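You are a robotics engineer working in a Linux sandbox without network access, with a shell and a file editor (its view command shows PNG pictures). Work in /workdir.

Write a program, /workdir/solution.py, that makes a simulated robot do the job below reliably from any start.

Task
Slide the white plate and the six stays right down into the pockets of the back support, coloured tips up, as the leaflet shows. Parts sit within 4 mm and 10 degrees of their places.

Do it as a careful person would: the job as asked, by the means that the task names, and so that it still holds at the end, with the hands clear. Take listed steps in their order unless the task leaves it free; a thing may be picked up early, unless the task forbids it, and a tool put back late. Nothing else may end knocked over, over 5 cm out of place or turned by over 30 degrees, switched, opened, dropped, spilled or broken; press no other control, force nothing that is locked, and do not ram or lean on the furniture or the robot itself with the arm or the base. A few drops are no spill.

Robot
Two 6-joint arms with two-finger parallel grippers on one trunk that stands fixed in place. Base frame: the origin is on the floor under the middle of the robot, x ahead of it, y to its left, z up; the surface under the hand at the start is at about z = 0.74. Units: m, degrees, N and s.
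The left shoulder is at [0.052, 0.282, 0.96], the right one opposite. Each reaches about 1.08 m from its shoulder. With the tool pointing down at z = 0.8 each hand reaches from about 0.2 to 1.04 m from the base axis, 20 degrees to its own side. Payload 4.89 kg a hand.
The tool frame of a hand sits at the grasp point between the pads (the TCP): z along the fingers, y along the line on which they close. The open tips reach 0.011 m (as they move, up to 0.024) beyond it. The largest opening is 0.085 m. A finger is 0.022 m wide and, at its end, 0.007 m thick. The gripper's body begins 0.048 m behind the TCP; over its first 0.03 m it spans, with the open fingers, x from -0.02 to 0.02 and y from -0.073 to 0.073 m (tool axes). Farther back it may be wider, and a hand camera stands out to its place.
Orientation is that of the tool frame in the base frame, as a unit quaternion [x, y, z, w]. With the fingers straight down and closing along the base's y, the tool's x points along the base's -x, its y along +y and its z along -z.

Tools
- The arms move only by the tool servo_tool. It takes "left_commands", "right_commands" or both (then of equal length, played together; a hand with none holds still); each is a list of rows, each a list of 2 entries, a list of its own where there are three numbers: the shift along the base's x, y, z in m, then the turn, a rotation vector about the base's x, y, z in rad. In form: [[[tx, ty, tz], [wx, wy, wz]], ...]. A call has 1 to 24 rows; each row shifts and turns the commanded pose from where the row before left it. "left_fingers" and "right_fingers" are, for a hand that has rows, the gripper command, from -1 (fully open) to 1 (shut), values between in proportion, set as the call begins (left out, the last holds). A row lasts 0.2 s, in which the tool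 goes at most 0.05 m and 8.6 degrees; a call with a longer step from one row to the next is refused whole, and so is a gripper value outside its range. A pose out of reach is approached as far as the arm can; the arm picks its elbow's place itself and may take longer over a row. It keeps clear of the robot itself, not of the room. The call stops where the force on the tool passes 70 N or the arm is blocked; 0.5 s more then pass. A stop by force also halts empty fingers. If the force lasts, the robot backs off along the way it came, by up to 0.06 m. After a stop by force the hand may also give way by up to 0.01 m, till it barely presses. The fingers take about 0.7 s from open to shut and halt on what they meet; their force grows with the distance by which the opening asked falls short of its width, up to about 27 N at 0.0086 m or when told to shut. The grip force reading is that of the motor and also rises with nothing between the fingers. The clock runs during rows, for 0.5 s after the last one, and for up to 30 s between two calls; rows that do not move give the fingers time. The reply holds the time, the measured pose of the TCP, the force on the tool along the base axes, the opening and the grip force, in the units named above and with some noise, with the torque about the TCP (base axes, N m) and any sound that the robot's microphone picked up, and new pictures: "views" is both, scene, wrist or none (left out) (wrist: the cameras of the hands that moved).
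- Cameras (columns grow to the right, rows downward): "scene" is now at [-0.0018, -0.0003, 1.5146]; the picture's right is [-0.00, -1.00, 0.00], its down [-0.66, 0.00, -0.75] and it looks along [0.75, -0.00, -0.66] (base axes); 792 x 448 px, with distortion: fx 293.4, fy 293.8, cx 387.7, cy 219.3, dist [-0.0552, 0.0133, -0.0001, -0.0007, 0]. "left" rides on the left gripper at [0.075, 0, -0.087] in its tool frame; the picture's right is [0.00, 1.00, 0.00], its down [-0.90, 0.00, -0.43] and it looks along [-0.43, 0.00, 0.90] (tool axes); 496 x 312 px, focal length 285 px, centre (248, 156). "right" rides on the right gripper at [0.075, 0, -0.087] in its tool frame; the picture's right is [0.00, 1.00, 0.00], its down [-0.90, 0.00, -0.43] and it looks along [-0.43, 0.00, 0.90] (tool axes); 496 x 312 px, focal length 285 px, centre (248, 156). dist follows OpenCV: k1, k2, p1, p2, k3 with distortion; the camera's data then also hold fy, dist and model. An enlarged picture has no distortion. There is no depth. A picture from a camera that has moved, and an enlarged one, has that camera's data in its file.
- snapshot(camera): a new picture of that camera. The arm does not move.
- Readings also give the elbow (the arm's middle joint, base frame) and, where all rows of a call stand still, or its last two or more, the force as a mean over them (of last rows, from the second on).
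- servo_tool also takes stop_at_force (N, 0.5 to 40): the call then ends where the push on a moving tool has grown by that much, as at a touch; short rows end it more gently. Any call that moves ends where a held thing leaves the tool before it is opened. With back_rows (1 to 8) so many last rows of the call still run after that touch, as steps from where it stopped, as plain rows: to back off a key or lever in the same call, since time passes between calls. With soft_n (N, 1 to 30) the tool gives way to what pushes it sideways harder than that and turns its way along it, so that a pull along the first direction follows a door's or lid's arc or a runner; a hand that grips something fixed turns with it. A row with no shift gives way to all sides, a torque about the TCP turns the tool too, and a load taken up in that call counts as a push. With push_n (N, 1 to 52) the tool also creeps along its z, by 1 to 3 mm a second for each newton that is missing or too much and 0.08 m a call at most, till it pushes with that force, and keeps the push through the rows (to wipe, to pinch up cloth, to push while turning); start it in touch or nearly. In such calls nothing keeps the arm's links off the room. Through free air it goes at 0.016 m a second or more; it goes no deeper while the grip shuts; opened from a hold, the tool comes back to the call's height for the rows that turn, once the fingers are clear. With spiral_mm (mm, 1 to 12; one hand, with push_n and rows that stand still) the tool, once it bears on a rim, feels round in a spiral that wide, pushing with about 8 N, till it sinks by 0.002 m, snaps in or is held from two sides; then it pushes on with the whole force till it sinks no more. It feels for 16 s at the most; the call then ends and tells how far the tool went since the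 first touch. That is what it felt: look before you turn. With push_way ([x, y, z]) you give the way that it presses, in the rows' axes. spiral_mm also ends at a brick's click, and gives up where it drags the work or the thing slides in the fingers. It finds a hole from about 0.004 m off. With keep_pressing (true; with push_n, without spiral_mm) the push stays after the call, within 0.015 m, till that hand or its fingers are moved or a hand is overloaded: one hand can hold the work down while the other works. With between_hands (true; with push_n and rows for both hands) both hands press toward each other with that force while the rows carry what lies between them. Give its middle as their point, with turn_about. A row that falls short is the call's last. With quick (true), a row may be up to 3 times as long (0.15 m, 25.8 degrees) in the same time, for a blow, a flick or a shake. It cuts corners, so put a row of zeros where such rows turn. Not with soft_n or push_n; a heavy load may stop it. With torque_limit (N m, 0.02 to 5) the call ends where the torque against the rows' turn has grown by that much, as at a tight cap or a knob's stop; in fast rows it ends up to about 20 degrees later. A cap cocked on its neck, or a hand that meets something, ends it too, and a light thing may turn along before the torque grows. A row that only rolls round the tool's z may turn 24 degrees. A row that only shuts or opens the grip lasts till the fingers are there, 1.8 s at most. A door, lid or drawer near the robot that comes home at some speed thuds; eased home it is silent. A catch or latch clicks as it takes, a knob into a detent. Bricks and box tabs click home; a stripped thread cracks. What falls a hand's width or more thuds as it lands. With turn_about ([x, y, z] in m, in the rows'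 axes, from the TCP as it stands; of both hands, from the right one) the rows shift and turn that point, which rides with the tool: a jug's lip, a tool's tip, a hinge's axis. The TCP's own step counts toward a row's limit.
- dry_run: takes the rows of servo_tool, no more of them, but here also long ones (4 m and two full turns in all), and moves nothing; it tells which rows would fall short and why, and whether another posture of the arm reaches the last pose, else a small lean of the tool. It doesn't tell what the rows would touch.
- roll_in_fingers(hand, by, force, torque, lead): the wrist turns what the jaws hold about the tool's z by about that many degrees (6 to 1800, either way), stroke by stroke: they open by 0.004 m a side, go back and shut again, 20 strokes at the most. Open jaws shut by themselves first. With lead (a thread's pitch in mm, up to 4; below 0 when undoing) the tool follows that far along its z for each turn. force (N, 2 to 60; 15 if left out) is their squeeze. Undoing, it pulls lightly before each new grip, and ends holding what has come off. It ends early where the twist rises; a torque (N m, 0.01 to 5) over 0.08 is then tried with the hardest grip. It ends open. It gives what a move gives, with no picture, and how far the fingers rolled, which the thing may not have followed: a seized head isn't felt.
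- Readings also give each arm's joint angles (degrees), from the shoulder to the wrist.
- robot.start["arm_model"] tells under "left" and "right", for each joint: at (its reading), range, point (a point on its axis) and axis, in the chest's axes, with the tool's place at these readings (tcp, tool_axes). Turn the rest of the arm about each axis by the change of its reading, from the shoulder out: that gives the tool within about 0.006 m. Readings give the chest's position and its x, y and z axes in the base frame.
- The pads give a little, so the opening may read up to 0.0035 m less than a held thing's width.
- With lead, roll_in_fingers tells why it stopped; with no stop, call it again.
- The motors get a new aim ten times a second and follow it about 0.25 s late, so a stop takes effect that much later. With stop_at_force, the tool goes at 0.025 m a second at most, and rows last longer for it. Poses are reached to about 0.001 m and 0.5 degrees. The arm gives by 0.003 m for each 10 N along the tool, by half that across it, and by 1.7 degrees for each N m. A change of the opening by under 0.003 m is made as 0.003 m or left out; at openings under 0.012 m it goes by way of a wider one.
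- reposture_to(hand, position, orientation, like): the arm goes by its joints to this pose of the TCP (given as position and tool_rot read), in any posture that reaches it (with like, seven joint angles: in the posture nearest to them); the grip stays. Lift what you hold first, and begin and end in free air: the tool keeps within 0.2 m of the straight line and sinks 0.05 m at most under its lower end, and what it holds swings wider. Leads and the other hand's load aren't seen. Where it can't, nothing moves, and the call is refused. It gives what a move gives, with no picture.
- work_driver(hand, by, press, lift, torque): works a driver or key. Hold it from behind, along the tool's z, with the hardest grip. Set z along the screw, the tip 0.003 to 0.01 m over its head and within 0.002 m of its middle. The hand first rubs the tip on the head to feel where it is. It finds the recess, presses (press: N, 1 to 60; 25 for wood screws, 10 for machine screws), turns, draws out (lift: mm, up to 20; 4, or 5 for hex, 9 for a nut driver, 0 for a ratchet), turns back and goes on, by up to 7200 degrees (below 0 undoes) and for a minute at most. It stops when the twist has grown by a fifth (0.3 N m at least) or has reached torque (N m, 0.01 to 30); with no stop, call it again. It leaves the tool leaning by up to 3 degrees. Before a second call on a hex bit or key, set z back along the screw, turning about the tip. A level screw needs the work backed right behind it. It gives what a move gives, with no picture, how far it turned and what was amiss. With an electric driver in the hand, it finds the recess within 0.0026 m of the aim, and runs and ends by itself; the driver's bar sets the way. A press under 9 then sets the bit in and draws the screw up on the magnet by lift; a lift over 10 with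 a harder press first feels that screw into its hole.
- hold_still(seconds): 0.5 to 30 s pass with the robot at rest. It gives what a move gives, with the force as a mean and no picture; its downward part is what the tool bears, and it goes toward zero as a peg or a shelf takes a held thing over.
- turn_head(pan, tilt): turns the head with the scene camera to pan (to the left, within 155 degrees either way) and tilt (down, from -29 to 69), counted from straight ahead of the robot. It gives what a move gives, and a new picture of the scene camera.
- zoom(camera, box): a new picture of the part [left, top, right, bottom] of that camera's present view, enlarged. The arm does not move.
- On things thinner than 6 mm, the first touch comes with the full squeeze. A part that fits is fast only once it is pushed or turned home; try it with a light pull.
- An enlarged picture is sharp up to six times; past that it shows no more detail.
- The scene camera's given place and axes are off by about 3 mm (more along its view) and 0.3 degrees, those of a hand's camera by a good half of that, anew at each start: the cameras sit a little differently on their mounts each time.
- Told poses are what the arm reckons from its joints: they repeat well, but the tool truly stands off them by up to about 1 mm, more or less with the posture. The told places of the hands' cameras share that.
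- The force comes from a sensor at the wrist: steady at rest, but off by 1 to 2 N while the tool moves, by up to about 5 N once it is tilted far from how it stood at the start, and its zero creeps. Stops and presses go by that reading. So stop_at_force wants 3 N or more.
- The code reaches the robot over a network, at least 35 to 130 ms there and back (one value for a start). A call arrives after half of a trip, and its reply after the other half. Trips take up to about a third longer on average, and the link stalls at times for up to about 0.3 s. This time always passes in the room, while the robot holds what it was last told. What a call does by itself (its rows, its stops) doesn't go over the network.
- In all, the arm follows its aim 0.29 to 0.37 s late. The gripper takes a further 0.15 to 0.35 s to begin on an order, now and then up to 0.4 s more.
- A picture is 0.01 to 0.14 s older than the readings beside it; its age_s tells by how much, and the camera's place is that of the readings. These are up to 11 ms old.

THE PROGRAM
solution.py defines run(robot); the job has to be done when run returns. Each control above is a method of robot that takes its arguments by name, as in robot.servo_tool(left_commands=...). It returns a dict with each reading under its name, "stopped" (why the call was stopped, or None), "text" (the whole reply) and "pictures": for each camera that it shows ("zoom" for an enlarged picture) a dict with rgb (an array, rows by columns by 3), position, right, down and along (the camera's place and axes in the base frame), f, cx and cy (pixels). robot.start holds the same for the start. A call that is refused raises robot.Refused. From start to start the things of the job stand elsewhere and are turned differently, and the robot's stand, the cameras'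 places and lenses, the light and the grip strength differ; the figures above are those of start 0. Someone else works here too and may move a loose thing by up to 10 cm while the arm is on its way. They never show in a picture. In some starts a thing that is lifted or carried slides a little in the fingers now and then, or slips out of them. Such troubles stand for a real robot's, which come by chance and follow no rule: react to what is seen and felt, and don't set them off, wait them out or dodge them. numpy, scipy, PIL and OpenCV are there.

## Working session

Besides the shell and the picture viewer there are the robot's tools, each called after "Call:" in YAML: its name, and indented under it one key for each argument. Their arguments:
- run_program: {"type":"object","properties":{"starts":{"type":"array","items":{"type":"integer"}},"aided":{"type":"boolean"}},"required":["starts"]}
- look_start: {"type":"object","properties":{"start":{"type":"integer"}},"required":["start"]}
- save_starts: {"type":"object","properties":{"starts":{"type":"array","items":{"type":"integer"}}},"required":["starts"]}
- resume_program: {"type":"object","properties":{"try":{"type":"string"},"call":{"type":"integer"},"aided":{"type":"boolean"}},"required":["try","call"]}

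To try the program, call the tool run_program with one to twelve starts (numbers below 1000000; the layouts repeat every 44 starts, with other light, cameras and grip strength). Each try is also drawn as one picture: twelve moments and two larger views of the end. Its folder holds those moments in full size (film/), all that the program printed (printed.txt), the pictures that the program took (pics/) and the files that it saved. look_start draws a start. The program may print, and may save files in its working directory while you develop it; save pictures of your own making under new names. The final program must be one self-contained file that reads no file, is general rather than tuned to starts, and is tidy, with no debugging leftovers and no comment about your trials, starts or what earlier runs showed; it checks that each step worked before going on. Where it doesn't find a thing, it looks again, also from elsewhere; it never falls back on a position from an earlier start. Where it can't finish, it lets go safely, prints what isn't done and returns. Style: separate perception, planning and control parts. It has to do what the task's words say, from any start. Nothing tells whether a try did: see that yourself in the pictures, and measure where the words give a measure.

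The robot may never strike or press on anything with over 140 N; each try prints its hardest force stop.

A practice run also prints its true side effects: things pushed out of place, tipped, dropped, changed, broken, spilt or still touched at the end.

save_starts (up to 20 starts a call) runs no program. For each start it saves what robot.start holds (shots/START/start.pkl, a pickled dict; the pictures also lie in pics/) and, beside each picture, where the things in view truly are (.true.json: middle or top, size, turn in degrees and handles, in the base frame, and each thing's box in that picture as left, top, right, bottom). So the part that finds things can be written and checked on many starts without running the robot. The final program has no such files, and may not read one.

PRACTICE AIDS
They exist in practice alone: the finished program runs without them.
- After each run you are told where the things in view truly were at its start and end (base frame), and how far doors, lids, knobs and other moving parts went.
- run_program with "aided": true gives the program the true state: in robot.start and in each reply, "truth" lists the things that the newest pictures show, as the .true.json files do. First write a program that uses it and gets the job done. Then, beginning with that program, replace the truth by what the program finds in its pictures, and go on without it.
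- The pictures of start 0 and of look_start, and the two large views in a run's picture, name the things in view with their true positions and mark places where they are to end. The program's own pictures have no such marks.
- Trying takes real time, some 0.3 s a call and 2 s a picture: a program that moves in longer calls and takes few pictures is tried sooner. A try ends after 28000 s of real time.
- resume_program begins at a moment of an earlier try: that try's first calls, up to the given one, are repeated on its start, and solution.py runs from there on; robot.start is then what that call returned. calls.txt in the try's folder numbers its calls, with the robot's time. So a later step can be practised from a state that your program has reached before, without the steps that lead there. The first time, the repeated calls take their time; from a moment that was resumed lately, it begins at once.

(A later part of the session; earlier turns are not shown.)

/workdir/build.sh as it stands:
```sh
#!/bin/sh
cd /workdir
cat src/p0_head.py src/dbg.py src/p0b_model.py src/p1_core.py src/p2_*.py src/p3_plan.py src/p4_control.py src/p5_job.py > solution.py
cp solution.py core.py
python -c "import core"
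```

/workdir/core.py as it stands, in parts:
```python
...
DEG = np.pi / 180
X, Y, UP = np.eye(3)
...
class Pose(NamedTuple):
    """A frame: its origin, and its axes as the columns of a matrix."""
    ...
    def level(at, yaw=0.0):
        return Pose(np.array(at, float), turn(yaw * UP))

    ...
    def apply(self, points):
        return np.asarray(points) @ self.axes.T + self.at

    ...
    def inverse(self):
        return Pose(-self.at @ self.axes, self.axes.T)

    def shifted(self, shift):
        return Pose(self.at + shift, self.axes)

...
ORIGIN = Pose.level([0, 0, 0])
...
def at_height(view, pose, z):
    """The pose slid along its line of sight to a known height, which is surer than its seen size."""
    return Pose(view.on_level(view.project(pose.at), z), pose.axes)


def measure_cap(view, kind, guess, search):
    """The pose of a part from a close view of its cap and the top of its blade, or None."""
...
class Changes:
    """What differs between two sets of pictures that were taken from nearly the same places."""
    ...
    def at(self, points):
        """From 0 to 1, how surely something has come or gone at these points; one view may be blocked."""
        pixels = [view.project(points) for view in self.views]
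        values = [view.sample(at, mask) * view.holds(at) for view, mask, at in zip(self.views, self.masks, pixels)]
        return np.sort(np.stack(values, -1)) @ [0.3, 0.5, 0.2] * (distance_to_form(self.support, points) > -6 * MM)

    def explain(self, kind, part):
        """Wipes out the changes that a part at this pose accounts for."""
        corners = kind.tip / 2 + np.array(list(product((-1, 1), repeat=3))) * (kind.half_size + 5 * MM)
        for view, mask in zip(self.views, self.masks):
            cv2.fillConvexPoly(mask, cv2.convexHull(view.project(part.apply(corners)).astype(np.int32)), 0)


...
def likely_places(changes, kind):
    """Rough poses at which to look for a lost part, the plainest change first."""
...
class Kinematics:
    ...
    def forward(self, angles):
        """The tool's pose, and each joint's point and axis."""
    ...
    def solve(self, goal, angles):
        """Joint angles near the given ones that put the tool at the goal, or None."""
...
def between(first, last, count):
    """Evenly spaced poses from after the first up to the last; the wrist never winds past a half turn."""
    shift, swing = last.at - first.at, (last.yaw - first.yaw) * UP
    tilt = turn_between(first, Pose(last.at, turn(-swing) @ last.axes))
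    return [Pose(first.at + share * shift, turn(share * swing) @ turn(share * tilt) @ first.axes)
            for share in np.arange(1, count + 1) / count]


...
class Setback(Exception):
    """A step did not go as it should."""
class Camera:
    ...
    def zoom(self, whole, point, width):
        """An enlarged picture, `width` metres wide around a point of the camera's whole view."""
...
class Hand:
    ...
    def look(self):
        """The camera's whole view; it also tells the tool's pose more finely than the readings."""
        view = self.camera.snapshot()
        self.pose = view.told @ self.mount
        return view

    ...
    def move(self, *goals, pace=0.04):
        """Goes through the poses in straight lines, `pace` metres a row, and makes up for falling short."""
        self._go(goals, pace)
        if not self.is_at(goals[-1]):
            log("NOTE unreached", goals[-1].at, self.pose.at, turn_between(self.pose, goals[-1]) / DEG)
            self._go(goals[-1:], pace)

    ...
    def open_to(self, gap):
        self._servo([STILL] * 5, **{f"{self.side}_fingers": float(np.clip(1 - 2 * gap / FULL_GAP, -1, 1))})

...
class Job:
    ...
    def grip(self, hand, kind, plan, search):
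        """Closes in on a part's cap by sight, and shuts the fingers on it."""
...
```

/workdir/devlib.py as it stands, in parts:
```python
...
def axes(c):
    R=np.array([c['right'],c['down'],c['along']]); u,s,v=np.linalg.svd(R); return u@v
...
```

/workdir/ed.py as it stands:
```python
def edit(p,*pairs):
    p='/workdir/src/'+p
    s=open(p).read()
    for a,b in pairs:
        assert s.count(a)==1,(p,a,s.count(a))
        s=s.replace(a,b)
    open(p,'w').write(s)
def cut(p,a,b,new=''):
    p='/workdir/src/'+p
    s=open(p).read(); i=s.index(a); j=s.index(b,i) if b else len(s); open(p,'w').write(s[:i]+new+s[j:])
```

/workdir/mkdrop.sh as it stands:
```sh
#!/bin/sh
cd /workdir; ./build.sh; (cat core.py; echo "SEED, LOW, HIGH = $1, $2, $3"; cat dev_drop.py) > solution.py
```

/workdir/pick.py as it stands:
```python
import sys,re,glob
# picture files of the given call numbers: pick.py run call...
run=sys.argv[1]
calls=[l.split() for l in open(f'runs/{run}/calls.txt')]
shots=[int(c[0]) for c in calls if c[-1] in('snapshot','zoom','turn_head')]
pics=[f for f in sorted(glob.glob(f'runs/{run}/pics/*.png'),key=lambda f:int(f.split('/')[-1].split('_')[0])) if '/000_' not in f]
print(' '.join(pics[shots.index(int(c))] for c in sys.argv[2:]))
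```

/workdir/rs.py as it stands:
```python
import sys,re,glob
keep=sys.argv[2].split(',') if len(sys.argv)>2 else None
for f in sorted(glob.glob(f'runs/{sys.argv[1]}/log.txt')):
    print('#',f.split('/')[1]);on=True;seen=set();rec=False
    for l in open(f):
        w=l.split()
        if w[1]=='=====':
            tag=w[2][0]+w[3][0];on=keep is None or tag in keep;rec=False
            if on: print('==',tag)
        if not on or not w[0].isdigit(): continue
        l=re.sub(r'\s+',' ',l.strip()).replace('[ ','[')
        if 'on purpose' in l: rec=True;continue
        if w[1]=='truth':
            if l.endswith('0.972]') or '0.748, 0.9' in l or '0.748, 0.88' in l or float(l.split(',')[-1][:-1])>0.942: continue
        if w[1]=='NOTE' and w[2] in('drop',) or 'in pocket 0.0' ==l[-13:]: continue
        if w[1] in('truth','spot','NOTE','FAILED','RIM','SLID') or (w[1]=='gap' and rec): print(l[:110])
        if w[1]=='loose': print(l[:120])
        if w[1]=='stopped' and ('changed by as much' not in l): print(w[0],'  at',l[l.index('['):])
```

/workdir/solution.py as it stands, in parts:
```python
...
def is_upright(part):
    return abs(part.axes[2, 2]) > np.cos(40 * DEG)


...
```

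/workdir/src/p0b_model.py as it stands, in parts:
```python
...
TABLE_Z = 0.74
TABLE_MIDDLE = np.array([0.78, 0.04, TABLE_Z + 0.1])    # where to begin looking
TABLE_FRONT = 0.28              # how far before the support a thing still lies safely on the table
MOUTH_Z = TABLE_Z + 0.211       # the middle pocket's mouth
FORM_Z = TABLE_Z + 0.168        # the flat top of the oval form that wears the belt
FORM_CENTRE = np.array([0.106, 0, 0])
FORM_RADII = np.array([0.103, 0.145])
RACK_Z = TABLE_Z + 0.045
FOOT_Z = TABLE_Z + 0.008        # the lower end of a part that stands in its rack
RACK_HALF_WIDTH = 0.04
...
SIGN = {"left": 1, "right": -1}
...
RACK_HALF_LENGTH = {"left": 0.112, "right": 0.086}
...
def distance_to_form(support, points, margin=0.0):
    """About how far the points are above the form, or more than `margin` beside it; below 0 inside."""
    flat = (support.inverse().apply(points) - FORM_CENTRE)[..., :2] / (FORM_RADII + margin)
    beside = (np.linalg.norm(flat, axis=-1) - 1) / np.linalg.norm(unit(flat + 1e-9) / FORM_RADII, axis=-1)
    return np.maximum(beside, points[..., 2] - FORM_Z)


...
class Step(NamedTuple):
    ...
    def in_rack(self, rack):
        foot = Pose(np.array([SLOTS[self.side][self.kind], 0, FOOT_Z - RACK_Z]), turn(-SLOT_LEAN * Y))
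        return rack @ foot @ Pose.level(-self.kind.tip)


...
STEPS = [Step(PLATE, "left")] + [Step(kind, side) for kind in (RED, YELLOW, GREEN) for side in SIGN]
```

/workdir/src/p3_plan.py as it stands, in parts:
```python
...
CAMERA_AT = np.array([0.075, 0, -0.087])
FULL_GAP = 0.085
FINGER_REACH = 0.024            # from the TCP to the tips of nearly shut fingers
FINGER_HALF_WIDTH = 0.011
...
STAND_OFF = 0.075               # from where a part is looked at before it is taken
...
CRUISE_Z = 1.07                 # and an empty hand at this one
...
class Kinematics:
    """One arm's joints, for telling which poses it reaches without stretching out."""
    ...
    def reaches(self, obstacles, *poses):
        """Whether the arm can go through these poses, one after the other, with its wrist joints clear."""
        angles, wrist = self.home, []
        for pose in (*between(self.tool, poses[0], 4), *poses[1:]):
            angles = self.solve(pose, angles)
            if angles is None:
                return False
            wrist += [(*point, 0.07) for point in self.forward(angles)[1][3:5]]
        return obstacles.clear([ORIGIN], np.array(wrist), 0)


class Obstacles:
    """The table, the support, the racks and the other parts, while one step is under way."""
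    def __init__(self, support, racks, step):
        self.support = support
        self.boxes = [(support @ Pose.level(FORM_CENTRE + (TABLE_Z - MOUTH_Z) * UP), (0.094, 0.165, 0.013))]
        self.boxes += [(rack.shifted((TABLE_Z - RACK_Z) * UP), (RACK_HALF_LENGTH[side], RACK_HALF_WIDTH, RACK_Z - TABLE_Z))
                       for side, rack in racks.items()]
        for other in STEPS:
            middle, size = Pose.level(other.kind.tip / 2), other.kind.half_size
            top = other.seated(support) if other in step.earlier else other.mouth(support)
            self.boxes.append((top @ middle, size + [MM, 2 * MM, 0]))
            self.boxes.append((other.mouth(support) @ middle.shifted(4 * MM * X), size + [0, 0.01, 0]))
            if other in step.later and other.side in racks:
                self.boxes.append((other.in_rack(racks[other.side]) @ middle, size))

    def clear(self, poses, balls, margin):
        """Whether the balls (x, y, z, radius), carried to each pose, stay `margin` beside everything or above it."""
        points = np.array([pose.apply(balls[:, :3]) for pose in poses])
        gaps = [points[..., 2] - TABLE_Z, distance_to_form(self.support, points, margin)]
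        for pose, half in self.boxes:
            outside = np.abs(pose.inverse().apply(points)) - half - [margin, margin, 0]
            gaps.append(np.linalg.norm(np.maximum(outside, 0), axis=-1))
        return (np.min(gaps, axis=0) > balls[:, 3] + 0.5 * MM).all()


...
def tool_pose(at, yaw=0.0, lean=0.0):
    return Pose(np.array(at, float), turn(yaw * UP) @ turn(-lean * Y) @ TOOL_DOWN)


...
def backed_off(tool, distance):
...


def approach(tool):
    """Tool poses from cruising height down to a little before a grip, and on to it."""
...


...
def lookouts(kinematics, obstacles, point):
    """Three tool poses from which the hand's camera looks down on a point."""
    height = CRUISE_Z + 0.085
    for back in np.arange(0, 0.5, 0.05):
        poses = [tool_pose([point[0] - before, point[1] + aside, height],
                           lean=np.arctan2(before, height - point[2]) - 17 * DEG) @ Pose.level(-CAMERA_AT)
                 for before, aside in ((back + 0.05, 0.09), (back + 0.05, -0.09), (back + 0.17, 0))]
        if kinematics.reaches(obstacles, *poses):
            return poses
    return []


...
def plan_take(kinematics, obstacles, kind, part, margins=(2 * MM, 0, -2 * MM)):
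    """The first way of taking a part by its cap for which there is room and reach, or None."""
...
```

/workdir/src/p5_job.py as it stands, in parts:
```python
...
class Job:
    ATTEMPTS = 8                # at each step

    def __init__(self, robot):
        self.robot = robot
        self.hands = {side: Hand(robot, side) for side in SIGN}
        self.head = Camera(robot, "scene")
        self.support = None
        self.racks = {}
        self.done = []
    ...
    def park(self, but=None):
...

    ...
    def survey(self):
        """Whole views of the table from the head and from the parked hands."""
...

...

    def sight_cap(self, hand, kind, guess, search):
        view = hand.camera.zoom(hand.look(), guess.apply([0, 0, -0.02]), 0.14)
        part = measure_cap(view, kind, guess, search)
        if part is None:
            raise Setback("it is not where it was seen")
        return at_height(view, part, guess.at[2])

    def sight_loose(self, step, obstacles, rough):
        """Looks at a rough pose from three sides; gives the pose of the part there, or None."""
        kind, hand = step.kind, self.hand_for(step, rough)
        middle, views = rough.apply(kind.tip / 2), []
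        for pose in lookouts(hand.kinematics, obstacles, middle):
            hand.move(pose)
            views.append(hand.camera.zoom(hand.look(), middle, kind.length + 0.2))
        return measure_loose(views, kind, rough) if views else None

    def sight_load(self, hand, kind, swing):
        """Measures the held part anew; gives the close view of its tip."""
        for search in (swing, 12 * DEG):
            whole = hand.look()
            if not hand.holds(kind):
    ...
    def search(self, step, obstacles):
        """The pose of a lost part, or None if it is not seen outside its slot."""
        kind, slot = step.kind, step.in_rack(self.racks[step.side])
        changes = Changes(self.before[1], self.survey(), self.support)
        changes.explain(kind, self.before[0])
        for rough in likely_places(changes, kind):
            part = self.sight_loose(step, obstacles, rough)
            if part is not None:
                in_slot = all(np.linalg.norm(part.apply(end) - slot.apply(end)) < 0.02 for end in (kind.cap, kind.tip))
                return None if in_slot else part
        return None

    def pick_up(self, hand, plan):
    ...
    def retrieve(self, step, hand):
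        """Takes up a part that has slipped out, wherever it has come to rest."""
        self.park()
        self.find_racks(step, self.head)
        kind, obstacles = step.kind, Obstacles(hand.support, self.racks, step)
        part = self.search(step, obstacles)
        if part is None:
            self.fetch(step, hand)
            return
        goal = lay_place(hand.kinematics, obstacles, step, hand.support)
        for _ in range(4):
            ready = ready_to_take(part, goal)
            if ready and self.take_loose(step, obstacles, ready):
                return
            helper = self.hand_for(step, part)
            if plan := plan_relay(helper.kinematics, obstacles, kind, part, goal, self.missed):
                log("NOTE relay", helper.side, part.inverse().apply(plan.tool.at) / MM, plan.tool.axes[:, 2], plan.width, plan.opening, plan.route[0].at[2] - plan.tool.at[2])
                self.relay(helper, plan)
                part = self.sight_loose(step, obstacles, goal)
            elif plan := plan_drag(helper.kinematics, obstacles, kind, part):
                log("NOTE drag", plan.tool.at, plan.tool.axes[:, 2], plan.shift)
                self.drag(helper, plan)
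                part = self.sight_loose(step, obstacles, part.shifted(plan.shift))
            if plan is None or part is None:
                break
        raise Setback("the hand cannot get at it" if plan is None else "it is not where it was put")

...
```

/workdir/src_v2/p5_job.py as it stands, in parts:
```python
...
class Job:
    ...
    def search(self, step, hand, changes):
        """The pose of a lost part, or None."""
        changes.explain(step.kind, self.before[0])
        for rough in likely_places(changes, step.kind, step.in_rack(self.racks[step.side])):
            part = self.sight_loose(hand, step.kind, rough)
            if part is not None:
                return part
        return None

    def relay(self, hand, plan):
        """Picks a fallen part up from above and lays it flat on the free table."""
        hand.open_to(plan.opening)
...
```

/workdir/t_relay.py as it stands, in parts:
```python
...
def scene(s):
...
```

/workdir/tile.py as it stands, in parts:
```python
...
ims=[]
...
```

```bash
cd /workdir && python - <<'E'
from ed import *
edit('p0b_model.py',
('''TABLE_FRONT = 0.28              # how far before the support a thing still lies safely on the table
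''','''TABLE_FRONT = 0.28              # how far before the support a thing still lies safely on the table
TABLE_HALF_WIDTH = 0.65         # the support stands in the middle; the arms stay within this
'''),
('''RACK_Z = TABLE_Z + 0.045
''','''FIXTURES = [((0.106, 0, 0), (0.094, 0.165, 0.013)),     # from under the support, middle and half size: base plate,
            ((0.4, -0.32, 0), (0.12, 0.23, 0.27)),      # leaflet,
            ((0.4, 0.54, 0), (0.08, 0.11, 0.11))]       # carton
RACK_Z = TABLE_Z + 0.045
'''))
edit('p3_plan.py',
('''        self.boxes = [(support @ Pose.level(FORM_CENTRE + (TABLE_Z - MOUTH_Z) * UP), (0.094, 0.165, 0.013))]
''','''        self.boxes = [(support @ Pose.level(middle + (TABLE_Z - MOUTH_Z) * UP), half) for middle, half in FIXTURES]
'''),
('''        gaps = [points[..., 2] - TABLE_Z, distance_to_form(self.support, points, margin)]
''','''        gaps = [points[..., 2] - TABLE_Z, TABLE_HALF_WIDTH - np.abs(points[..., 1] - self.support.at[1]),
                distance_to_form(self.support, points, margin)]
'''),
('''    height = CRUISE_Z + 0.085
    for back in np.arange(0, 0.5, 0.05):
        poses = [tool_pose([point[0] - before, point[1] + aside, height],
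''','''    height, middle = CRUISE_Z + 0.085, obstacles.support.at[1]
    across = np.clip(point[1], middle - 0.33, middle + 0.33)
    for back in np.arange(0, 0.5, 0.05):
        poses = [tool_pose([point[0] - before, across + aside, height],
'''))
edit('p5_job.py',
('ATTEMPTS = 8                # at each step','ATTEMPTS = 10               # at each step'),
('''    def sight_cap(self, hand, kind, guess, search):
        view = hand.camera.zoom(hand.look(), guess.apply([0, 0, -0.02]), 0.14)
        part = measure_cap(view, kind, guess, search)
        if part is None:
            raise Setback("it is not where it was seen")
        return at_height(view, part, guess.at[2])
''','''    def sight_cap(self, hand, kind, guess, search):
        view = hand.camera.zoom(hand.look(), guess.apply([0, 0, -0.02]), 0.14)
        part = measure_cap(view, kind, guess, search)
        if part is None:
            raise Setback("it is not where it was seen")
        return at_height(view, part, guess.at[2])

    def is_in_slot(self, step, hand, obstacles):
        """Whether a close look finds the part standing in its rack."""
        plan = plan_take(hand.kinematics, obstacles, step.kind, step.in_rack(self.racks[step.side]))
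        if plan is None:
            return False
        above, ready = approach(plan.part @ plan.grip)[0], backed_off(plan.part @ plan.grip, STAND_OFF)
        hand.open_to(plan.opening)
        hand.move(above, ready)
        view = hand.camera.zoom(hand.look(), plan.part.apply([0, 0, -0.02]), 0.14)
        hand.move(above)
        hand.park()
        return measure_cap(view, step.kind, plan.part, 0.018) is not None
'''),
('''        """The pose of a lost part, or None if it is not seen outside its slot."""
        kind, slot = step.kind, step.in_rack(self.racks[step.side])
        changes = Changes(self.before[1], self.survey(), self.support)
        changes.explain(kind, self.before[0])
        for rough in likely_places(changes, kind):
            part = self.sight_loose(step, obstacles, rough)
            if part is not None:
                in_slot = all(np.linalg.norm(part.apply(end) - slot.apply(end)) < 0.02 for end in (kind.cap, kind.tip))
                return None if in_slot else part
        return None
''','''        """The pose of a lost part, or None."""
        slot, views = self.before
        changes = Changes(views, self.survey(), self.support)
        changes.explain(step.kind, slot)
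        for rough in likely_places(changes, step.kind):
            part = self.sight_loose(step, obstacles, rough)
            if part is not None:
                return part
        return None
'''),
('''        part = self.search(step, obstacles)
        if part is None:
            self.fetch''','''        part = None if self.is_in_slot(step, hand, obstacles) else self.search(step, obstacles)
        if part is None:
            self.fetch'''))
E
./build.sh && time python t_relay.py; cat > t_tmp.py <<'E'
from t_relay import *
for s in (0,3,11,15):
    st,sup,racks=scene(s)
    for side in SIGN:
        k=Kinematics(st,side);ob=Obstacles(sup,racks,STEPS[1]);bad=[]
        for x in np.arange(0.35,1.11,0.15):
            for y in np.arange(-0.15,0.66,0.2):
                p=lookouts(k,ob,np.array([x,SIGN[side]*y,0.745]))
                if not p: bad.append((round(x,2),round(y,2)))
        print(s,side,sup.at,bad)
E
python t_tmp.py
```

```text
take 0.9714285714285714 goal ok 0.9714285714285714 relay 0.9464285714285714 time 1.026447685275759 39.27044367790222
Counter({(np.float64(0.175), np.float64(0.14)): 112, (np.float64(0.175), np.float64(-0.14)): 58, (np.float64(0.175), np.float64(-0.07)): 32, (np.float64(0.175), np.float64(0.0)): 20, (np.float64(0.22), np.float64(0.14)): 20, (np.float64(0.2), np.float64(-0.14)): 12, (np.float64(0.175), np.float64(0.21)): 12, (np.float64(0.175), np.float64(0.07)): 4, (np.float64(0.2), np.float64(0.0)): 4, (np.float64(0.2), np.float64(-0.07)): 4, (np.float64(0.22), np.float64(0.07)): 2})
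3 right red stay [ 0.233 -0.182] [ 0.045 -0.177] True
4 right red stay [-0.024  0.157] [-0.013 -0.031] True
5 white plate [-0.19   0.198] [0.012 0.199] True
5 left red stay [-0.043 -0.002] [-0.031  0.185] True
5 left yellow stay [0.023 0.295] [-0.03   0.141] True
5 left green stay [-0.036  0.333] [-0.039  0.198] True
5 left green stay [0.191 0.493] [0.132 0.372] False
6 right red stay [-0.027 -0.193] [ 0.15  -0.254] True
6 left green stay [-0.029 -0.067] [-0.011  0.066] True
7 white plate [-0.034 -0.082] [-0.03  0.12] True
8 left red stay [0.261 0.2  ] [0.074 0.191] False
8 right red stay [-0.025  0.141] [-0.035 -0.047] True
11 white plate [0.36  0.222] [0.158 0.207] True
15 left green stay [0.244 0.246] [0.114 0.207] True
19 right yellow stay [-0.033  0.019] [-0.028 -0.143] True
0 left [0.66  0.    0.951] []
0 right [0.66  0.    0.951] []
3 left [0.66  0.15  0.951] []
3 right [0.66  0.15  0.951] []
11 left [ 0.66  -0.05   0.951] []
11 right [ 0.66  -0.05   0.951] []
15 left [0.66  0.15  0.951] []
15 right [0.66  0.15  0.951] []
real	2m53.922s
user	3m34.430s
sys	0m0.379s
```

```bash
cd /workdir && python - <<'E'
from ed import *
edit('p0b_model.py',
('''TABLE_HALF_WIDTH = 0.65         # the support stands in the middle; the arms stay within this
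''',''),
('''FIXTURES = [((0.106, 0, 0), (0.094, 0.165, 0.013)),     # from under the support, middle and half size: base plate,
            ((0.4, -0.32, 0), (0.12, 0.23, 0.27)),      # leaflet,
            ((0.4, 0.54, 0), (0.08, 0.11, 0.11))]       # carton
''','''# Boxes to keep clear of: their middles, from the table's top under the support's frame, and half sizes.
FIXTURES = {"base plate": ((0.106, 0, 0), (0.094, 0.165, 0.013)),
            "leaflet": ((0.4, -0.32, 0), (0.12, 0.23, 0.27)),
            "small carton": ((0.4, 0.54, 0), (0.08, 0.11, 0.11)),
            "stacks beside the table": ((0.2, 1.0, 0), (0.5, 0.32, 1.0))}
'''))
edit('p3_plan.py',
('''for middle, half in FIXTURES]''','''for middle, half in FIXTURES.values()]'''),
('''        gaps = [points[..., 2] - TABLE_Z, TABLE_HALF_WIDTH - np.abs(points[..., 1] - self.support.at[1]),
                distance_to_form(self.support, points, margin)]
''','''        gaps = [points[..., 2] - TABLE_Z, distance_to_form(self.support, points, margin)]
'''))
E
./build.sh; cat > t_tmp.py <<'E'
from t_relay import *
for s in range(20):
    st,sup,racks=scene(s)
    out=[]
    for step in STEPS:
        k=Kinematics(st,step.side);ob=Obstacles(sup,racks,step)
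        t=plan_take(k,ob,step.kind,step.in_rack(racks[step.side]))
        out.append(None if t is None else (round(np.degrees(np.arcsin(abs(t.grip.axes[0,2])))),round(t.tilt/DEG),round(t.opening*1000)))
    print(s,sup.at[:2],np.round([sup.inverse().apply(r.at)[:2] for r in racks.values()],2).tolist(),out)
E
python t_tmp.py; grep -h calibrated runs/025_start5/log.txt
```

```text
0 [0.66 0.  ] [[0.14, 0.3], [0.09, -0.28]] [(16, 2, 76), (16, 2, 44), (16, 2, 44), (16, 2, 44), (16, 2, 44), (16, 2, 44), (16, 2, 44)]
1 [0.66 0.05] [[0.15, 0.24], [0.1, -0.29]] [(16, 2, 76), (16, 2, 44), (16, 2, 44), (16, 2, 44), (16, 2, 44), (16, 2, 44), (16, 2, 44)]
2 [ 0.66 -0.05] [[0.05, 0.29], [0.02, -0.29]] [(16, 2, 76), (16, 2, 44), (16, 2, 44), (16, 2, 44), (16, 2, 44), (16, 2, 44), (16, 2, 44)]
3 [0.66 0.15] [[0.09, 0.25], [0.1, -0.27]] [(16, 2, 76), (16, 2, 44), (16, 2, 44), (16, 2, 44), (16, 2, 44), (16, 2, 44), (16, 2, 44)]
4 [0.71 0.  ] [[-0.03, 0.28], [0.05, -0.27]] [(16, 2, 76), (16, 2, 44), (16, 2, 44), (16, 2, 44), (16, 2, 44), (16, 2, 44), (16, 2, 44)]
5 [ 0.66 -0.05] [[0.21, 0.3], [0.06, -0.28]] [None, (22, 2, 44), (16, 2, 44), (16, 2, 44), (16, 2, 44), None, (16, 2, 44)]
6 [0.66 0.1 ] [[0.0, 0.27], [0.04, -0.29]] [(16, 2, 76), (16, 2, 44), (16, 2, 44), (16, 2, 44), (16, 2, 44), (16, 2, 44), (16, 2, 44)]
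7 [0.66 0.1 ] [[-0.0, 0.27], [0.04, -0.3]] [(16, 2, 76), (16, 2, 44), (16, 2, 44), (16, 2, 44), (16, 2, 44), (16, 2, 44), (16, 2, 44)]
8 [0.66 0.05] [[0.17, 0.27], [0.12, -0.31]] [(16, 2, 76), (16, 2, 44), (16, 2, 44), (16, 2, 44), (16, 2, 44), (16, 2, 44), (16, 2, 44)]
9 [ 0.66 -0.05] [[0.01, 0.26], [0.01, -0.24]] [(16, 2, 76), (16, 2, 44), (16, 2, 44), (16, 2, 44), (16, 2, 44), (16, 2, 44), (16, 2, 44)]
10 [0.71 0.  ] [[0.2, 0.25], [0.01, -0.3]] [(16, 12, 76), (16, 2, 44), (16, 2, 44), (16, 2, 44), (16, 2, 44), (16, 2, 44), (16, 2, 44)]
11 [ 0.66 -0.05] [[0.12, 0.31], [0.15, -0.26]] [(16, 2, 76), (16, 2, 44), (16, 2, 44), (16, 2, 44), (16, 2, 44), (16, 2, 44), (16, 2, 44)]
12 [0.66 0.1 ] [[0.07, 0.28], [0.14, -0.27]] [(16, 2, 76), (16, 2, 44), (16, 2, 44), (16, 2, 44), (16, 2, 44), (16, 2, 44), (16, 2, 44)]
13 [0.66 0.1 ] [[0.06, 0.23], [0.09, -0.25]] [(16, 2, 76), (16, 2, 44), (16, 2, 44), (16, 2, 44), (16, 2, 44), (16, 2, 44), (16, 2, 44)]
14 [0.66 0.05] [[0.13, 0.28], [0.06, -0.29]] [(16, 2, 76), (16, 2, 44), (16, 2, 44), (16, 2, 44), (16, 2, 44), (16, 2, 44), (16, 2, 44)]
15 [0.66 0.15] [[0.13, 0.29], [0.11, -0.27]] [(16, 2, 76), (16, 2, 44), (16, 2, 44), (16, 2, 44), (16, 2, 44), (16, 2, 44), (16, 2, 44)]
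16 [0.66 0.05] [[0.23, 0.23], [0.04, -0.26]] [(16, 12, 76), (16, 2, 44), (16, 2, 44), (16, 2, 44), (16, 2, 44), (16, 2, 44), (16, 2, 44)]
17 [0.66 0.05] [[0.0, 0.23], [0.13, -0.24]] [(16, 2, 76), (16, 2, 44), (16, 2, 44), (16, 2, 44), (16, 2, 44), (16, 2, 44), (16, 2, 44)]
18 [0.71 0.1 ] [[0.21, 0.24], [0.12, -0.28]] [(16, 12, 76), (16, 2, 44), (16, 2, 44), (16, 2, 44), (16, 2, 44), (16, 2, 44), (16, 2, 44)]
19 [0.66 0.05] [[0.14, 0.3], [0.01, -0.25]] [(16, 2, 76), (16, 2, 44), (16, 2, 44), (16, 2, 44), (16, 2, 44), (16, 2, 44), (16, 2, 44)]
8 calibrated left -1.2449 [ 0.658 -0.05   0.951] -0.1557 [ 0.652 -0.046  0.951]
12 calibrated right -1.272 [ 0.66  -0.051  0.951] 0.2911 [ 0.652 -0.046  0.951]
```

```bash
cd /workdir && cat > t_tmp.py <<'E'
from t_relay import *
st,sup,racks=scene(5)
print(racks['left'].yaw/DEG)
F=dict(core.FIXTURES)
for name in list(F)+[None]:
    core.FIXTURES={k:v for k,v in F.items() if k!=name}
    step=STEPS[0];k=Kinematics(st,'left');ob=Obstacles(sup,racks,step)
    t=plan_take(k,ob,step.kind,step.in_rack(racks['left']))
    print(name,t is not None)
    if t is not None:
        a=k.home
        for p in between(k.tool,t.part@t.grip,6): a=k.solve(p,a)
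        print(sup.inverse().apply(k.forward(a)[1]),sup.inverse().apply(t.part.at))
a=k.home
for p in between(k.tool,tool_pose([0.794,0.674,1.081],lean=-0.1),6): a=k.solve(p,a)
print(k.forward(a)[1]-[0.66,0.05,0])
print(k.points)
E
python t_tmp.py
```

```text
31.534791905188342
base plate False
leaflet False
small carton False
stacks beside the table True
[[-0.6    0.47   0.009]
 [-0.606  0.332  0.009]
 [-0.273  0.448  0.28 ]
 [ 0.111  0.431  0.203]
 [ 0.105  0.304  0.203]
 [ 0.228  0.316  0.133]] [ 0.267  0.34  -0.001]
None False
[[-0.6    0.37   0.96 ]
 [-0.535  0.248  0.96 ]
 [-0.329  0.507  1.258]
 [ 0.01   0.689  1.331]
 [ 0.07   0.577  1.331]
 [ 0.148  0.624  1.222]]
[[ 0.06   0.42   0.96 ]
 [ 0.164  0.329  0.96 ]
 [-0.019  0.319  1.365]
 [ 0.238  0.612  1.399]
 [ 0.334  0.528  1.399]
 [ 0.4    0.603  1.299]]
```

```bash
cd /workdir && python - <<'E'
from ed import *
edit('p3_plan.py',
('''        for pose in (*between(self.tool, poses[0], 4), *poses[1:]):
            angles = self.solve(pose, angles)
            if angles is None:
                return False
            wrist += [(*point, 0.07) for point in self.forward(angles)[1][3:5]]
        return obstacles.clear([ORIGIN], np.array(wrist), 0)
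''','''        for pose in (*between(self.tool, poses[0], 4), *poses[1:]):
            angles = self.solve(pose, angles)
            if angles is None:
                return False
            wrist.append([(*point, WRIST_RADIUS) for point in self.forward(angles)[1][3:5]])
        return obstacles.clear([ORIGIN], np.concatenate(wrist[-len(poses):]), 0)
'''),
('''FULL_GAP = 0.085
''','''WRIST_RADIUS = 0.07
FULL_GAP = 0.085
'''))
E
./build.sh; time python t_relay.py
```

```text
take 1.0 goal ok 1.0 relay 0.9642857142857143 time 0.6258041185992105 18.006293296813965
Counter({(np.float64(0.175), np.float64(0.14)): 112, (np.float64(0.175), np.float64(-0.14)): 100, (np.float64(0.22), np.float64(0.14)): 20, (np.float64(0.2), np.float64(-0.14)): 12, (np.float64(0.175), np.float64(0.21)): 12, (np.float64(0.175), np.float64(0.0)): 6, (np.float64(0.175), np.float64(-0.21)): 6, (np.float64(0.175), np.float64(0.07)): 4, (np.float64(0.2), np.float64(0.0)): 4, (np.float64(0.22), np.float64(0.07)): 2, (np.float64(0.175), np.float64(-0.07)): 2})
3 right red stay [ 0.233 -0.182] [ 0.045 -0.177] True
4 right red stay [-0.024  0.157] [-0.013 -0.031] True
6 right red stay [-0.027 -0.193] [ 0.15  -0.254] True
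6 left green stay [-0.029 -0.067] [-0.011  0.066] True
7 white plate [-0.034 -0.082] [-0.03  0.12] True
8 left red stay [0.261 0.2  ] [0.074 0.191] False
8 right red stay [-0.025  0.141] [-0.035 -0.047] True
11 white plate [0.36  0.222] [0.158 0.207] True
15 left green stay [0.244 0.246] [0.114 0.207] True
19 right yellow stay [-0.033  0.019] [-0.028 -0.143] True
real	0m34.522s
user	1m6.733s
sys	0m0.327s
```

```bash
cd /workdir && python - <<'E'
from ed import *
edit('p0b_model.py',
('''            "leaflet": ((0.4, -0.32, 0), (0.12, 0.23, 0.27)),
''','''            "leaflet's foot": ((0.4, -0.32, 0), (0.12, 0.23, 0.12)),
            "leaflet's top": ((0.44, -0.32, 0), (0.09, 0.23, 0.26)),
'''))
E
./build.sh; cat > t_tmp.py <<'E'
from t_relay import *
def one(s):
    st,sup,racks0=scene(s);rng=np.random.default_rng(s);out=[];n=0
    for rep in range(8):
        racks={}
        for side,r in racks0.items():
            while True:
                a=rng.uniform(0,2*np.pi);m=r.shifted(rng.uniform(0.04,0.1)*np.array([np.cos(a),np.sin(a),0]))
                c=sup.inverse().apply(m.apply([(x*RACK_HALF_LENGTH[side],y*RACK_HALF_WIDTH,0) for x in np.linspace(-1,1,7) for y in (-1,1)]))
                if not ((np.abs(c[:,1])<0.17)&(c[:,0]>0.005)&(c[:,0]<0.205)).any() and not (side=='right' and c[:,0].max()>0.28): break
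            racks[side]=m
        for step in STEPS:
            n+=1
            if plan_take(Kinematics(st,step.side),Obstacles(sup,racks,step),step.kind,step.in_rack(racks[step.side])) is None:
                out.append((s,str(step),sup.at[:2],sup.inverse().apply(racks[step.side].at)[:2],round(racks[step.side].yaw/DEG)))
    return n,out
from multiprocessing import Pool
R=Pool(8).map(one,range(20))
print(sum(r[0] for r in R));[print(o) for r in R for o in r[1]]
E
time python t_tmp.py
```

```text
1120
real	0m10.430s
user	0m20.027s
sys	0m0.390s
```

```bash
cd /workdir && ./mkdrop.sh 1 1 14 && cat >> solution.py <<'E'


_relay, _used = plan_relay, set()


def plan_relay(kinematics, obstacles, kind, part, goal, missed):
    key = (kind.name, goal.at[1] > 0)
    if key not in _used and not is_upright(part):
        _used.add(key)
        return None
    return _relay(kinematics, obstacles, kind, part, goal, missed)
E
```

```text
(no output)
```

Call:
run_program:
  starts: [5,16,2]
  aided: true

```text
start 5: the program ran to its end; ended at 1319 s after 954 calls; force stops 0; side effects: none; picture: runs/030_start5/film.png
truly, at the start (base frame, m): lumbar plate middle [0.931, 0.292, 0.849], turned -58.0 degrees; red tipped stay middle [0.842, 0.238, 0.842], turned -58.0 degrees; red tipped stay middle [0.769, -0.317, 0.842], turned -81.0 degrees; yellow tipped stay middle [0.798, 0.211, 0.829], turned -58.0 degrees; yellow tipped stay middle [0.718, -0.326, 0.829], turned -81.0 degrees; green tipped stay middle [0.667, -0.334, 0.815], turned -81.0 degrees; green tipped stay middle [0.887, 0.266, 0.815], turned -58.0 degrees; short stay holder middle [0.72, -0.325, 0.762], turned -81.0 degrees
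truly, at the end (base frame, m): lumbar plate middle [0.659, -0.051, 0.871], turned -90.0 degrees; red tipped stay middle [0.668, 0.004, 0.868], turned -105.0 degrees; red tipped stay middle [0.686, -0.367, 0.787], turned -76.0 degrees; yellow tipped stay middle [0.682, 0.039, 0.865], turned -116.0 degrees; yellow tipped stay middle [0.681, -0.141, 0.865], turned 118.0 degrees; green tipped stay middle [0.706, -0.173, 0.863], turned -44.0 degrees; green tipped stay middle [0.707, 0.072, 0.863], turned -136.0 degrees
The white plate: the left arm stopped: dropped on purpose
The left red stay: the left arm stopped: dropped on purpose
The right red stay: the right arm stopped: dropped on purpose
The right red stay: it is not where it was seen
The right red stay: it is not where it was seen
The right red stay: it is not where it was seen
The right red stay: it is not where it was seen
The right red stay: it is not where it was seen
The left yellow stay: the left arm stopped: dropped on purpose
The left yellow stay: the left arm stopped: stopped in row 13 (left hand): the held thing left the tool; the commanded pose is now the measured one
The right yellow stay: the right arm stopped: dropped on purpose
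The left green stay: the left arm stopped: dropped on purpose
The right green stay: the right arm stopped: dropped on purpose

start 16: the program ran to its end; ended at 1269 s after 856 calls; force stops 0; side effects: none; picture: runs/030_start16/film.png
truly, at the start (base frame, m): lumbar plate middle [0.961, 0.271, 0.849], turned -101.0 degrees; red tipped stay middle [0.859, 0.29, 0.842], turned -101.0 degrees; red tipped stay middle [0.752, -0.221, 0.842], turned -101.0 degrees; yellow tipped stay middle [0.809, 0.3, 0.829], turned -101.0 degrees; yellow tipped stay middle [0.701, -0.211, 0.829], turned -101.0 degrees; green tipped stay middle [0.65, -0.201, 0.815], turned -101.0 degrees; green tipped stay middle [0.911, 0.28, 0.815], turned -101.0 degrees; short stay holder middle [0.703, -0.211, 0.762], turned -101.0 degrees
truly, at the end (base frame, m): lumbar plate middle [0.66, 0.05, 0.871], turned 89.0 degrees; red tipped stay middle [0.667, 0.103, 0.868], turned -105.0 degrees; red tipped stay middle [0.667, -0.004, 0.868], turned -75.0 degrees; yellow tipped stay middle [0.682, 0.14, 0.865], turned -118.0 degrees; yellow tipped stay middle [0.682, -0.04, 0.865], turned -62.0 degrees; green tipped stay middle [0.706, -0.073, 0.862], turned -43.0 degrees; green tipped stay middle [0.706, 0.172, 0.863], turned -136.0 degrees
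The white plate: the left arm stopped: dropped on purpose
The white plate: it is not where it was seen
The white plate: it is not where it was put
The left red stay: the left arm stopped: dropped on purpose
The right red stay: the right arm stopped: dropped on purpose
The left yellow stay: the left arm stopped: dropped on purpose
The right yellow stay: the right arm stopped: dropped on purpose
The right yellow stay: the fingers did not get there
The left green stay: the left arm stopped: dropped on purpose
The right green stay: the right arm stopped: dropped on purpose

start 2: the program ran to its end; ended at 1582 s after 1135 calls; force stops 0; side effects: none; picture: runs/030_start2/film.png
truly, at the start (base frame, m): lumbar plate middle [0.789, 0.244, 0.849], turned -87.0 degrees; red tipped stay middle [0.685, 0.239, 0.842], turned -87.0 degrees; red tipped stay middle [0.726, -0.357, 0.842], turned -114.0 degrees; yellow tipped stay middle [0.633, 0.236, 0.829], turned -87.0 degrees; yellow tipped stay middle [0.679, -0.335, 0.829], turned -114.0 degrees; green tipped stay middle [0.632, -0.314, 0.815], turned -114.0 degrees; green tipped stay middle [0.738, 0.242, 0.815], turned -87.0 degrees; short stay holder middle [0.681, -0.336, 0.762], turned -114.0 degrees; long stay holder middle [0.714, 0.24, 0.762], turned -87.0 degrees
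truly, at the end (base frame, m): lumbar plate middle [0.879, 0.197, 0.743], turned 108.0 degrees; red tipped stay middle [0.667, 0.004, 0.868], turned -104.0 degrees; red tipped stay middle [0.667, -0.103, 0.868], turned -75.0 degrees; yellow tipped stay middle [0.682, 0.04, 0.865], turned 62.0 degrees; yellow tipped stay middle [0.682, -0.14, 0.865], turned -62.0 degrees; green tipped stay middle [0.707, -0.172, 0.862], turned -44.0 degrees; green tipped stay middle [0.706, 0.072, 0.863], turned -136.0 degrees
The white plate: the left arm stopped: dropped on purpose
The white plate: it is not where it was seen
The white plate: it is not where it was seen
The white plate: it is not where it was seen
The white plate: it is not where it was seen
The white plate: it is not where it was seen
The left red stay: the left arm stopped: dropped on purpose
The left red stay: the fingers did not get there
The left red stay: it is not where it was seen
The left red stay: it is not where it was seen
The right red stay: the right arm stopped: dropped on purpose
The left yellow stay: the left arm stopped: dropped on purpose
The right yellow stay: the right arm stopped: dropped on purpose
The left green stay: the left arm stopped: dropped on purpose
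The right green stay: the right arm stopped: dropped on purpose
```

```bash
cd /workdir; python rs.py 030_start5 rr | head -32; python rs.py 030_start2 wp,lr | grep -v "^.* spot 0.[12]" | head -60; grep -h -A3 "NOTE drag" runs/030_*/log.txt | grep -E "drag|loose|stopped" | cut -c1-170
```

```text
# 030_start5
== rr
218 spot 0.3696 [0.695 -0.294 0.809] [-0.675 0.173 0.717] 159
227 loose [0.245 0.265 0.344] [0.756 -0.253 0.754] [0.265 0.318 -0.91 ] [-0.686 0.726 0.054] [0 1 0]
227 spot 0.2662 [0.659 -0.288 0.81 ] [-0.643 0.299 0.705] 64
236 loose [0.217 0.229 0.27 ] [0.766 -0.279 0.752] [0.313 0.183 -0.932] [-0.517 -0.79 -0.329] [0 0 0]
236 spot 0.1986 [0.87 -0.389 0.794] [-0.764 0.378 0.523] 108
245 loose [0.217 0.113 0.226] [0.843 -0.332 0.844] [-0.764 0.614 0.198] [0.443 0.276 0.853] [0 0 0]
245 spot 0.0733 [0.645 -0.071 0.819] [-0.4 -0.418 0.816] 25
256 FAILED it is not where it was seen
281 spot 0.3556 [0.695 -0.294 0.81 ] [-0.676 0.166 0.718] 130
290 loose [0.243 0.26 0.333] [0.756 -0.27 0.764] [0.264 0.271 -0.926] [0.052 -0.962 -0.267] [0 1 0]
290 spot 0.262 [0.66 -0.288 0.811] [0.647 -0.275 -0.711] 49
299 loose [0.232 0.246 0.265] [0.625 -0.278 0.848] [-0.884 -0.027 0.466] [0.461 -0.206 0.863] [0 0 0]
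299 spot 0.1963 [0.857 -0.381 0.802] [0.727 -0.324 -0.605] 457
308 loose [0.125 0.222 0.277] [0.846 -0.371 0.901] [-0.706 0.401 0.583] [-0.514 0.276 -0.812] [0 0 0]
308 spot 0.1836 [0.749 -0.614 0.815] [0.541 -0.305 -0.784] 202
317 loose [0.128 0.144 0.123] [0.687 -0.618 0.881] [-0.695 0.351 0.627] [-0.715 -0.42 -0.558] [0 0 0]
328 FAILED it is not where it was seen
353 spot 0.3818 [0.679 -0.292 0.803] [0.761 -0.17 -0.627] 164
362 loose [0.265 0.252 0.333] [0.769 -0.276 0.76 ] [0.326 0.248 -0.912] [0.265 0.902 0.34 ] [0 1 0]
362 spot 0.1649 [0.75 -0.237 0.819] [-0.569 -0.179 0.802] 20
371 loose [0.265 0.227 0.264] [0.692 -0.256 0.883] [-0.652 -0.204 0.73 ] [-0.758 0.156 -0.634] [0 0 0]
371 spot 0.1967 [0.865 -0.386 0.797] [0.751 -0.355 -0.557] 586
380 loose [0.104 0.215 0.251] [0.837 -0.351 0.873] [-0.782 0.51 0.357] [-0.533 -0.252 -0.808] [0 0 0]
380 spot 0.1677 [0.761 -0.599 0.815] [-0.524 0.348 0.777] 1176
389 loose [0.123 0.106 0.201] [0.705 -0.591 0.934] [0.031 0.479 0.877] [0.999 0.021 -0.047] [0 0 0]
400 FAILED it is not where it was seen
425 spot 0.359 [0.695 -0.301 0.811] [-0.669 0.001 0.743] 154
434 loose [0.221 0.221 0.331] [0.754 -0.265 0.752] [0.245 0.293 -0.924] [-0.486 0.862 0.144] [0 1 0]
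434 spot 0.0986 [0.714 -0.312 0.756] [-0.969 -0.228 0.099] 17
445 FAILED it is not where it was seen
# 030_start2
== wp
51 truth [0.879, 0.197, 0.743] 108.0 89 [0.738, 0.748]
54 spot 0.5161 [0.777 0.179 0.807] [0.87 0.02 -0.492] 774
63 loose [0.215 0.214 0.347] [0.823 0.178 0.745] [-0.953 -0.303 0.002] [0.3 -0.947 -0.116] [1 1 1]
63 spot 0.3158 [0.893 0.205 0.795] [-0.777 -0.36 0.517] 74
72 loose [0.248 0.234 0.253] [0.795 0.158 0.804] [-0.889 -0.344 0.303] [-0.354 0.935 0.023] [1 1 1]
81 loose [0.266 0.214 0.41 ] [0.786 0.165 0.745] [-0.95 -0.311 -0.008] [0.309 -0.94 -0.143] [1 1 1]
85 truth [0.879, 0.197, 0.743] 108.0 89 [0.738, 0.748]
92 FAILED it is not where it was seen
113 truth [0.879, 0.197, 0.743] 108.0 89 [0.738, 0.748]
116 spot 0.5061 [0.777 0.179 0.807] [-0.871 -0.016 0.492] 723
125 loose [0.224 0.218 0.226] [0.687 0.146 0.85 ] [-0.868 -0.182 0.462] [0.195 0.73 0.655] [1 1 1]
125 spot 0.3712 [0.889 0.206 0.796] [0.832 0.256 -0.492] 83
134 loose [0.24 0.243 0.24 ] [0.779 0.182 0.826] [-0.91 -0.24 0.337] [-0.414 0.521 -0.747] [1 1 1]
143 loose [0.171 0.205 0.243] [0.774 0.293 0.779] [0.138 0.365 -0.921] [-0.962 -0.171 -0.213] [1 1 1]
147 truth [0.879, 0.197, 0.743] 108.0 89 [0.738, 0.748]
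154 FAILED it is not where it was seen
175 truth [0.879, 0.197, 0.743] 108.0 89 [0.738, 0.748]
178 spot 0.5012 [0.776 0.178 0.809] [-0.855 -0.013 0.518] 704
187 loose [0.228 0.213 0.231] [0.687 0.153 0.853] [-0.852 -0.194 0.486] [-0.49 0.623 -0.61 ] [1 1 1]
187 spot 0.401 [0.892 0.207 0.795] [0.836 0.249 -0.489] 100
196 loose [0.232 0.242 0.334] [0.783 0.182 0.805] [0.118 -0.254 -0.96 ] [0.124 0.963 -0.24 ] [1 1 1]
205 loose [0.166 0.193 0.269] [0.784 0.302 0.748] [0.179 0.371 -0.911] [0.984 -0.047 0.175] [1 1 1]
214 loose [0.201 0.197 0.236] [0.858 0.162 0.877] [0.377 0.175 -0.909] [-0.865 -0.284 -0.413] [1 1 1]
218 truth [0.879, 0.197, 0.743] 108.0 89 [0.738, 0.748]
225 FAILED it is not where it was seen
246 truth [0.879, 0.197, 0.743] 108.0 89 [0.738, 0.748]
249 spot 0.5139 [0.776 0.178 0.807] [0.872 0.038 -0.488] 800
258 loose [0.215 0.222 0.221] [0.687 0.149 0.859] [-0.863 -0.116 0.492] [0.396 0.45 0.8 ] [1 1 1]
258 spot 0.3692 [0.896 0.208 0.794] [0.8 0.314 -0.511] 84
267 loose [0.235 0.243 0.239] [0.793 0.193 0.828] [-0.897 -0.16 0.412] [0.209 -0.975 0.076] [1 0 1]
276 loose [0.187 0.186 0.277] [0.786 0.303 0.763] [0.211 0.338 -0.917] [0.942 -0.322 0.099] [1 1 1]
285 loose [0.173 0.139 0.41 ] [0.974 0.227 0.746] [0.95 0.313 -0.001] [0.309 -0.937 -0.164] [1 1 1]
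289 truth [0.879, 0.197, 0.743] 108.0 89 [0.738, 0.748]
296 FAILED it is not where it was seen
317 truth [0.879, 0.197, 0.743] 108.0 89 [0.738, 0.748]
320 spot 0.5196 [0.777 0.178 0.807] [0.866 0.039 -0.498] 753
329 loose [0.245 0.224 0.425] [0.803 0.171 0.745] [-0.951 -0.309 -0.003] [0.306 -0.943 -0.131] [1 1 1]
329 spot 0.3562 [0.897 0.208 0.794] [0.755 0.393 -0.525] 83
338 loose [0.233 0.242 0.271] [0.784 0.178 0.797] [-0.936 -0.235 0.263] [0.217 -0.972 -0.093] [1 1 1]
347 loose [0.203 0.198 0.283] [0.76 0.292 0.77 ] [0.113 0.337 -0.935] [0.989 0.049 0.137] [1 0 1]
356 loose [0.254 0.209 0.441] [0.782 0.163 0.747] [-0.951 -0.31 0.009] [-0.308 0.945 0.109] [1 1 1]
360 truth [0.879, 0.197, 0.743] 108.0 89 [0.738, 0.748]
367 FAILED it is not where it was seen
370 FAILED STEP the white plate could not be put in
== lr
420 loose [0.279 0.248 0.278] [0.821 0.282 0.774] [0.522 0.118 -0.845] [0.834 -0.277 0.477] [0 0 0]
429 loose [0.1 0.07 0.201] [0.909 0.572 0.9 ] [-0.135 0.954 0.267] [-0.533 -0.297 0.792] [0 0 0]
438 loose [0.319 0.256 0.316] [0.615 -0.032 0.884] [-0.277 0.657 0.701] [0.357 0.748 -0.56 ] [0 0 0]
447 loose [0.152 0.167 0.164] [0.697 0.525 0.88 ] [-0.576 -0.384 0.722] [0.818 -0.256 0.516] [0 0 0]
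462 FAILED the fingers did not get there
496 loose [0.241 0.241 0.325] [0.676 0.259 0.917] [0.006 0.761 0.649] [-0.137 0.643 -0.753] [0 1 0]
505 loose [0.239 0.293 0.292] [0.722 0.12 0.885] [-0.731 0.02 0.683] [0.678 0.143 0.721] [0 0 0]
515 loose [0.223 0.215 0.316] [0.657 -0.116 0.876] [-0.01 -0.713 0.702] [0.08 0.699 0.711] [0 0 0]
525 loose [0.262 0.322 0.334] [0.622 -0.033 0.866] [-0.244 0.744 0.622] [-0.236 -0.668 0.706] [0 0 0]
536 FAILED it is not where it was seen
570 loose [0.172 0.2 0.279] [0.965 -0.122 0.754] [0.446 0.86 -0.247] [0.585 -0.489 -0.647] [0 0 0]
579 loose [0.213 0.201 0.288] [0.855 0.067 0.746] [0.537 -0.123 -0.835] [0.836 -0.053 0.545] [0 0 0]
588 loose [0.334 0.301 0.354] [0.331 0.02 0.906] [-0.095 -0.534 0.84 ] [0.056 -0.846 -0.531] [0 0 0]
102 NOTE drag [1.045 0.256 0.798] [ 0.354 -0.612 -0.707] [-0.035  0.061  0.   ]
105 stopped stopped in row 7 (left hand): the force on the tool changed by as much as was asked; the commanded pose now lies on the row's line, as far along as the tool g
117 loose [0.591 0.69  0.697] [0.91  0.302 0.808] [-0.943 -0.072  0.324] [ 0.064 -0.997 -0.036] [1 1 0]
117 NOTE drag [1.023 0.311 0.797] [ 0.366 -0.211 -0.906] [-0.049  0.049  0.   ]
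120 stopped stopped in row 7 (left hand): the force on the tool changed by as much as was asked; the commanded pose now lies on the row's line, as far along as the tool g
132 loose [0.667 0.586 0.68 ] [0.864 0.331 0.809] [-0.916 -0.232  0.328] [-0.23   0.972  0.045] [1 1 1]
132 NOTE drag [0.974 0.359 0.798] [ 0.423  0.    -0.906] [-0.068  0.018  0.   ]
135 stopped stopped in row 6 (left hand): the force on the tool changed by as much as was asked; the commanded pose now lies on the row's line, as far along as the tool g
147 loose [0.67  0.586 0.67 ] [0.81  0.349 0.805] [-0.916 -0.251  0.314] [ 0.262 -0.965 -0.007] [1 1 1]
392 NOTE drag [ 0.5   -0.171  0.773] [ 0.423  0.    -0.906] [-0.07 -0.   -0.  ]
395 stopped stopped in row 6 (right hand): the force on the tool changed by as much as was asked; the commanded pose now lies on the row's line, as far along as the tool 
407 loose [0.689 0.474 0.686] [ 0.422 -0.174  0.745] [-0.964 -0.268  0.001] [-0.246  0.887  0.391] [1 1 1]
808 NOTE drag [ 0.558 -0.05   0.774] [ 0.423  0.    -0.906] [-0.07 -0.   -0.  ]
811 stopped stopped in row 7 (left hand): the force on the tool changed by as much as was asked; the commanded pose now lies on the row's line, as far along as the tool g
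823 loose [0.721 0.501 0.721] [ 0.484 -0.059  0.745] [-0.416 -0.909  0.004] [ 0.842 -0.387 -0.376] [1 1 1]
708 NOTE drag [ 0.553 -0.307  0.773] [ 0.423  0.    -0.906] [-0.07 -0.   -0.  ]
711 stopped stopped in row 7 (right hand): the force on the tool changed by as much as was asked; the commanded pose now lies on the row's line, as far along as the tool 
723 loose [0.697 0.504 0.698] [ 0.475 -0.312  0.744] [-0.901 -0.433  0.001] [ 0.419 -0.873 -0.248] [1 1 0]
```

```bash
cd /workdir && python tile.py v/a.png 3 460 1.0 $(python pick.py 030_start2 52 53 54 57 60 63) $(python pick.py 030_start5 216 217 218 221 224 227)
```

```text
(no output)
```

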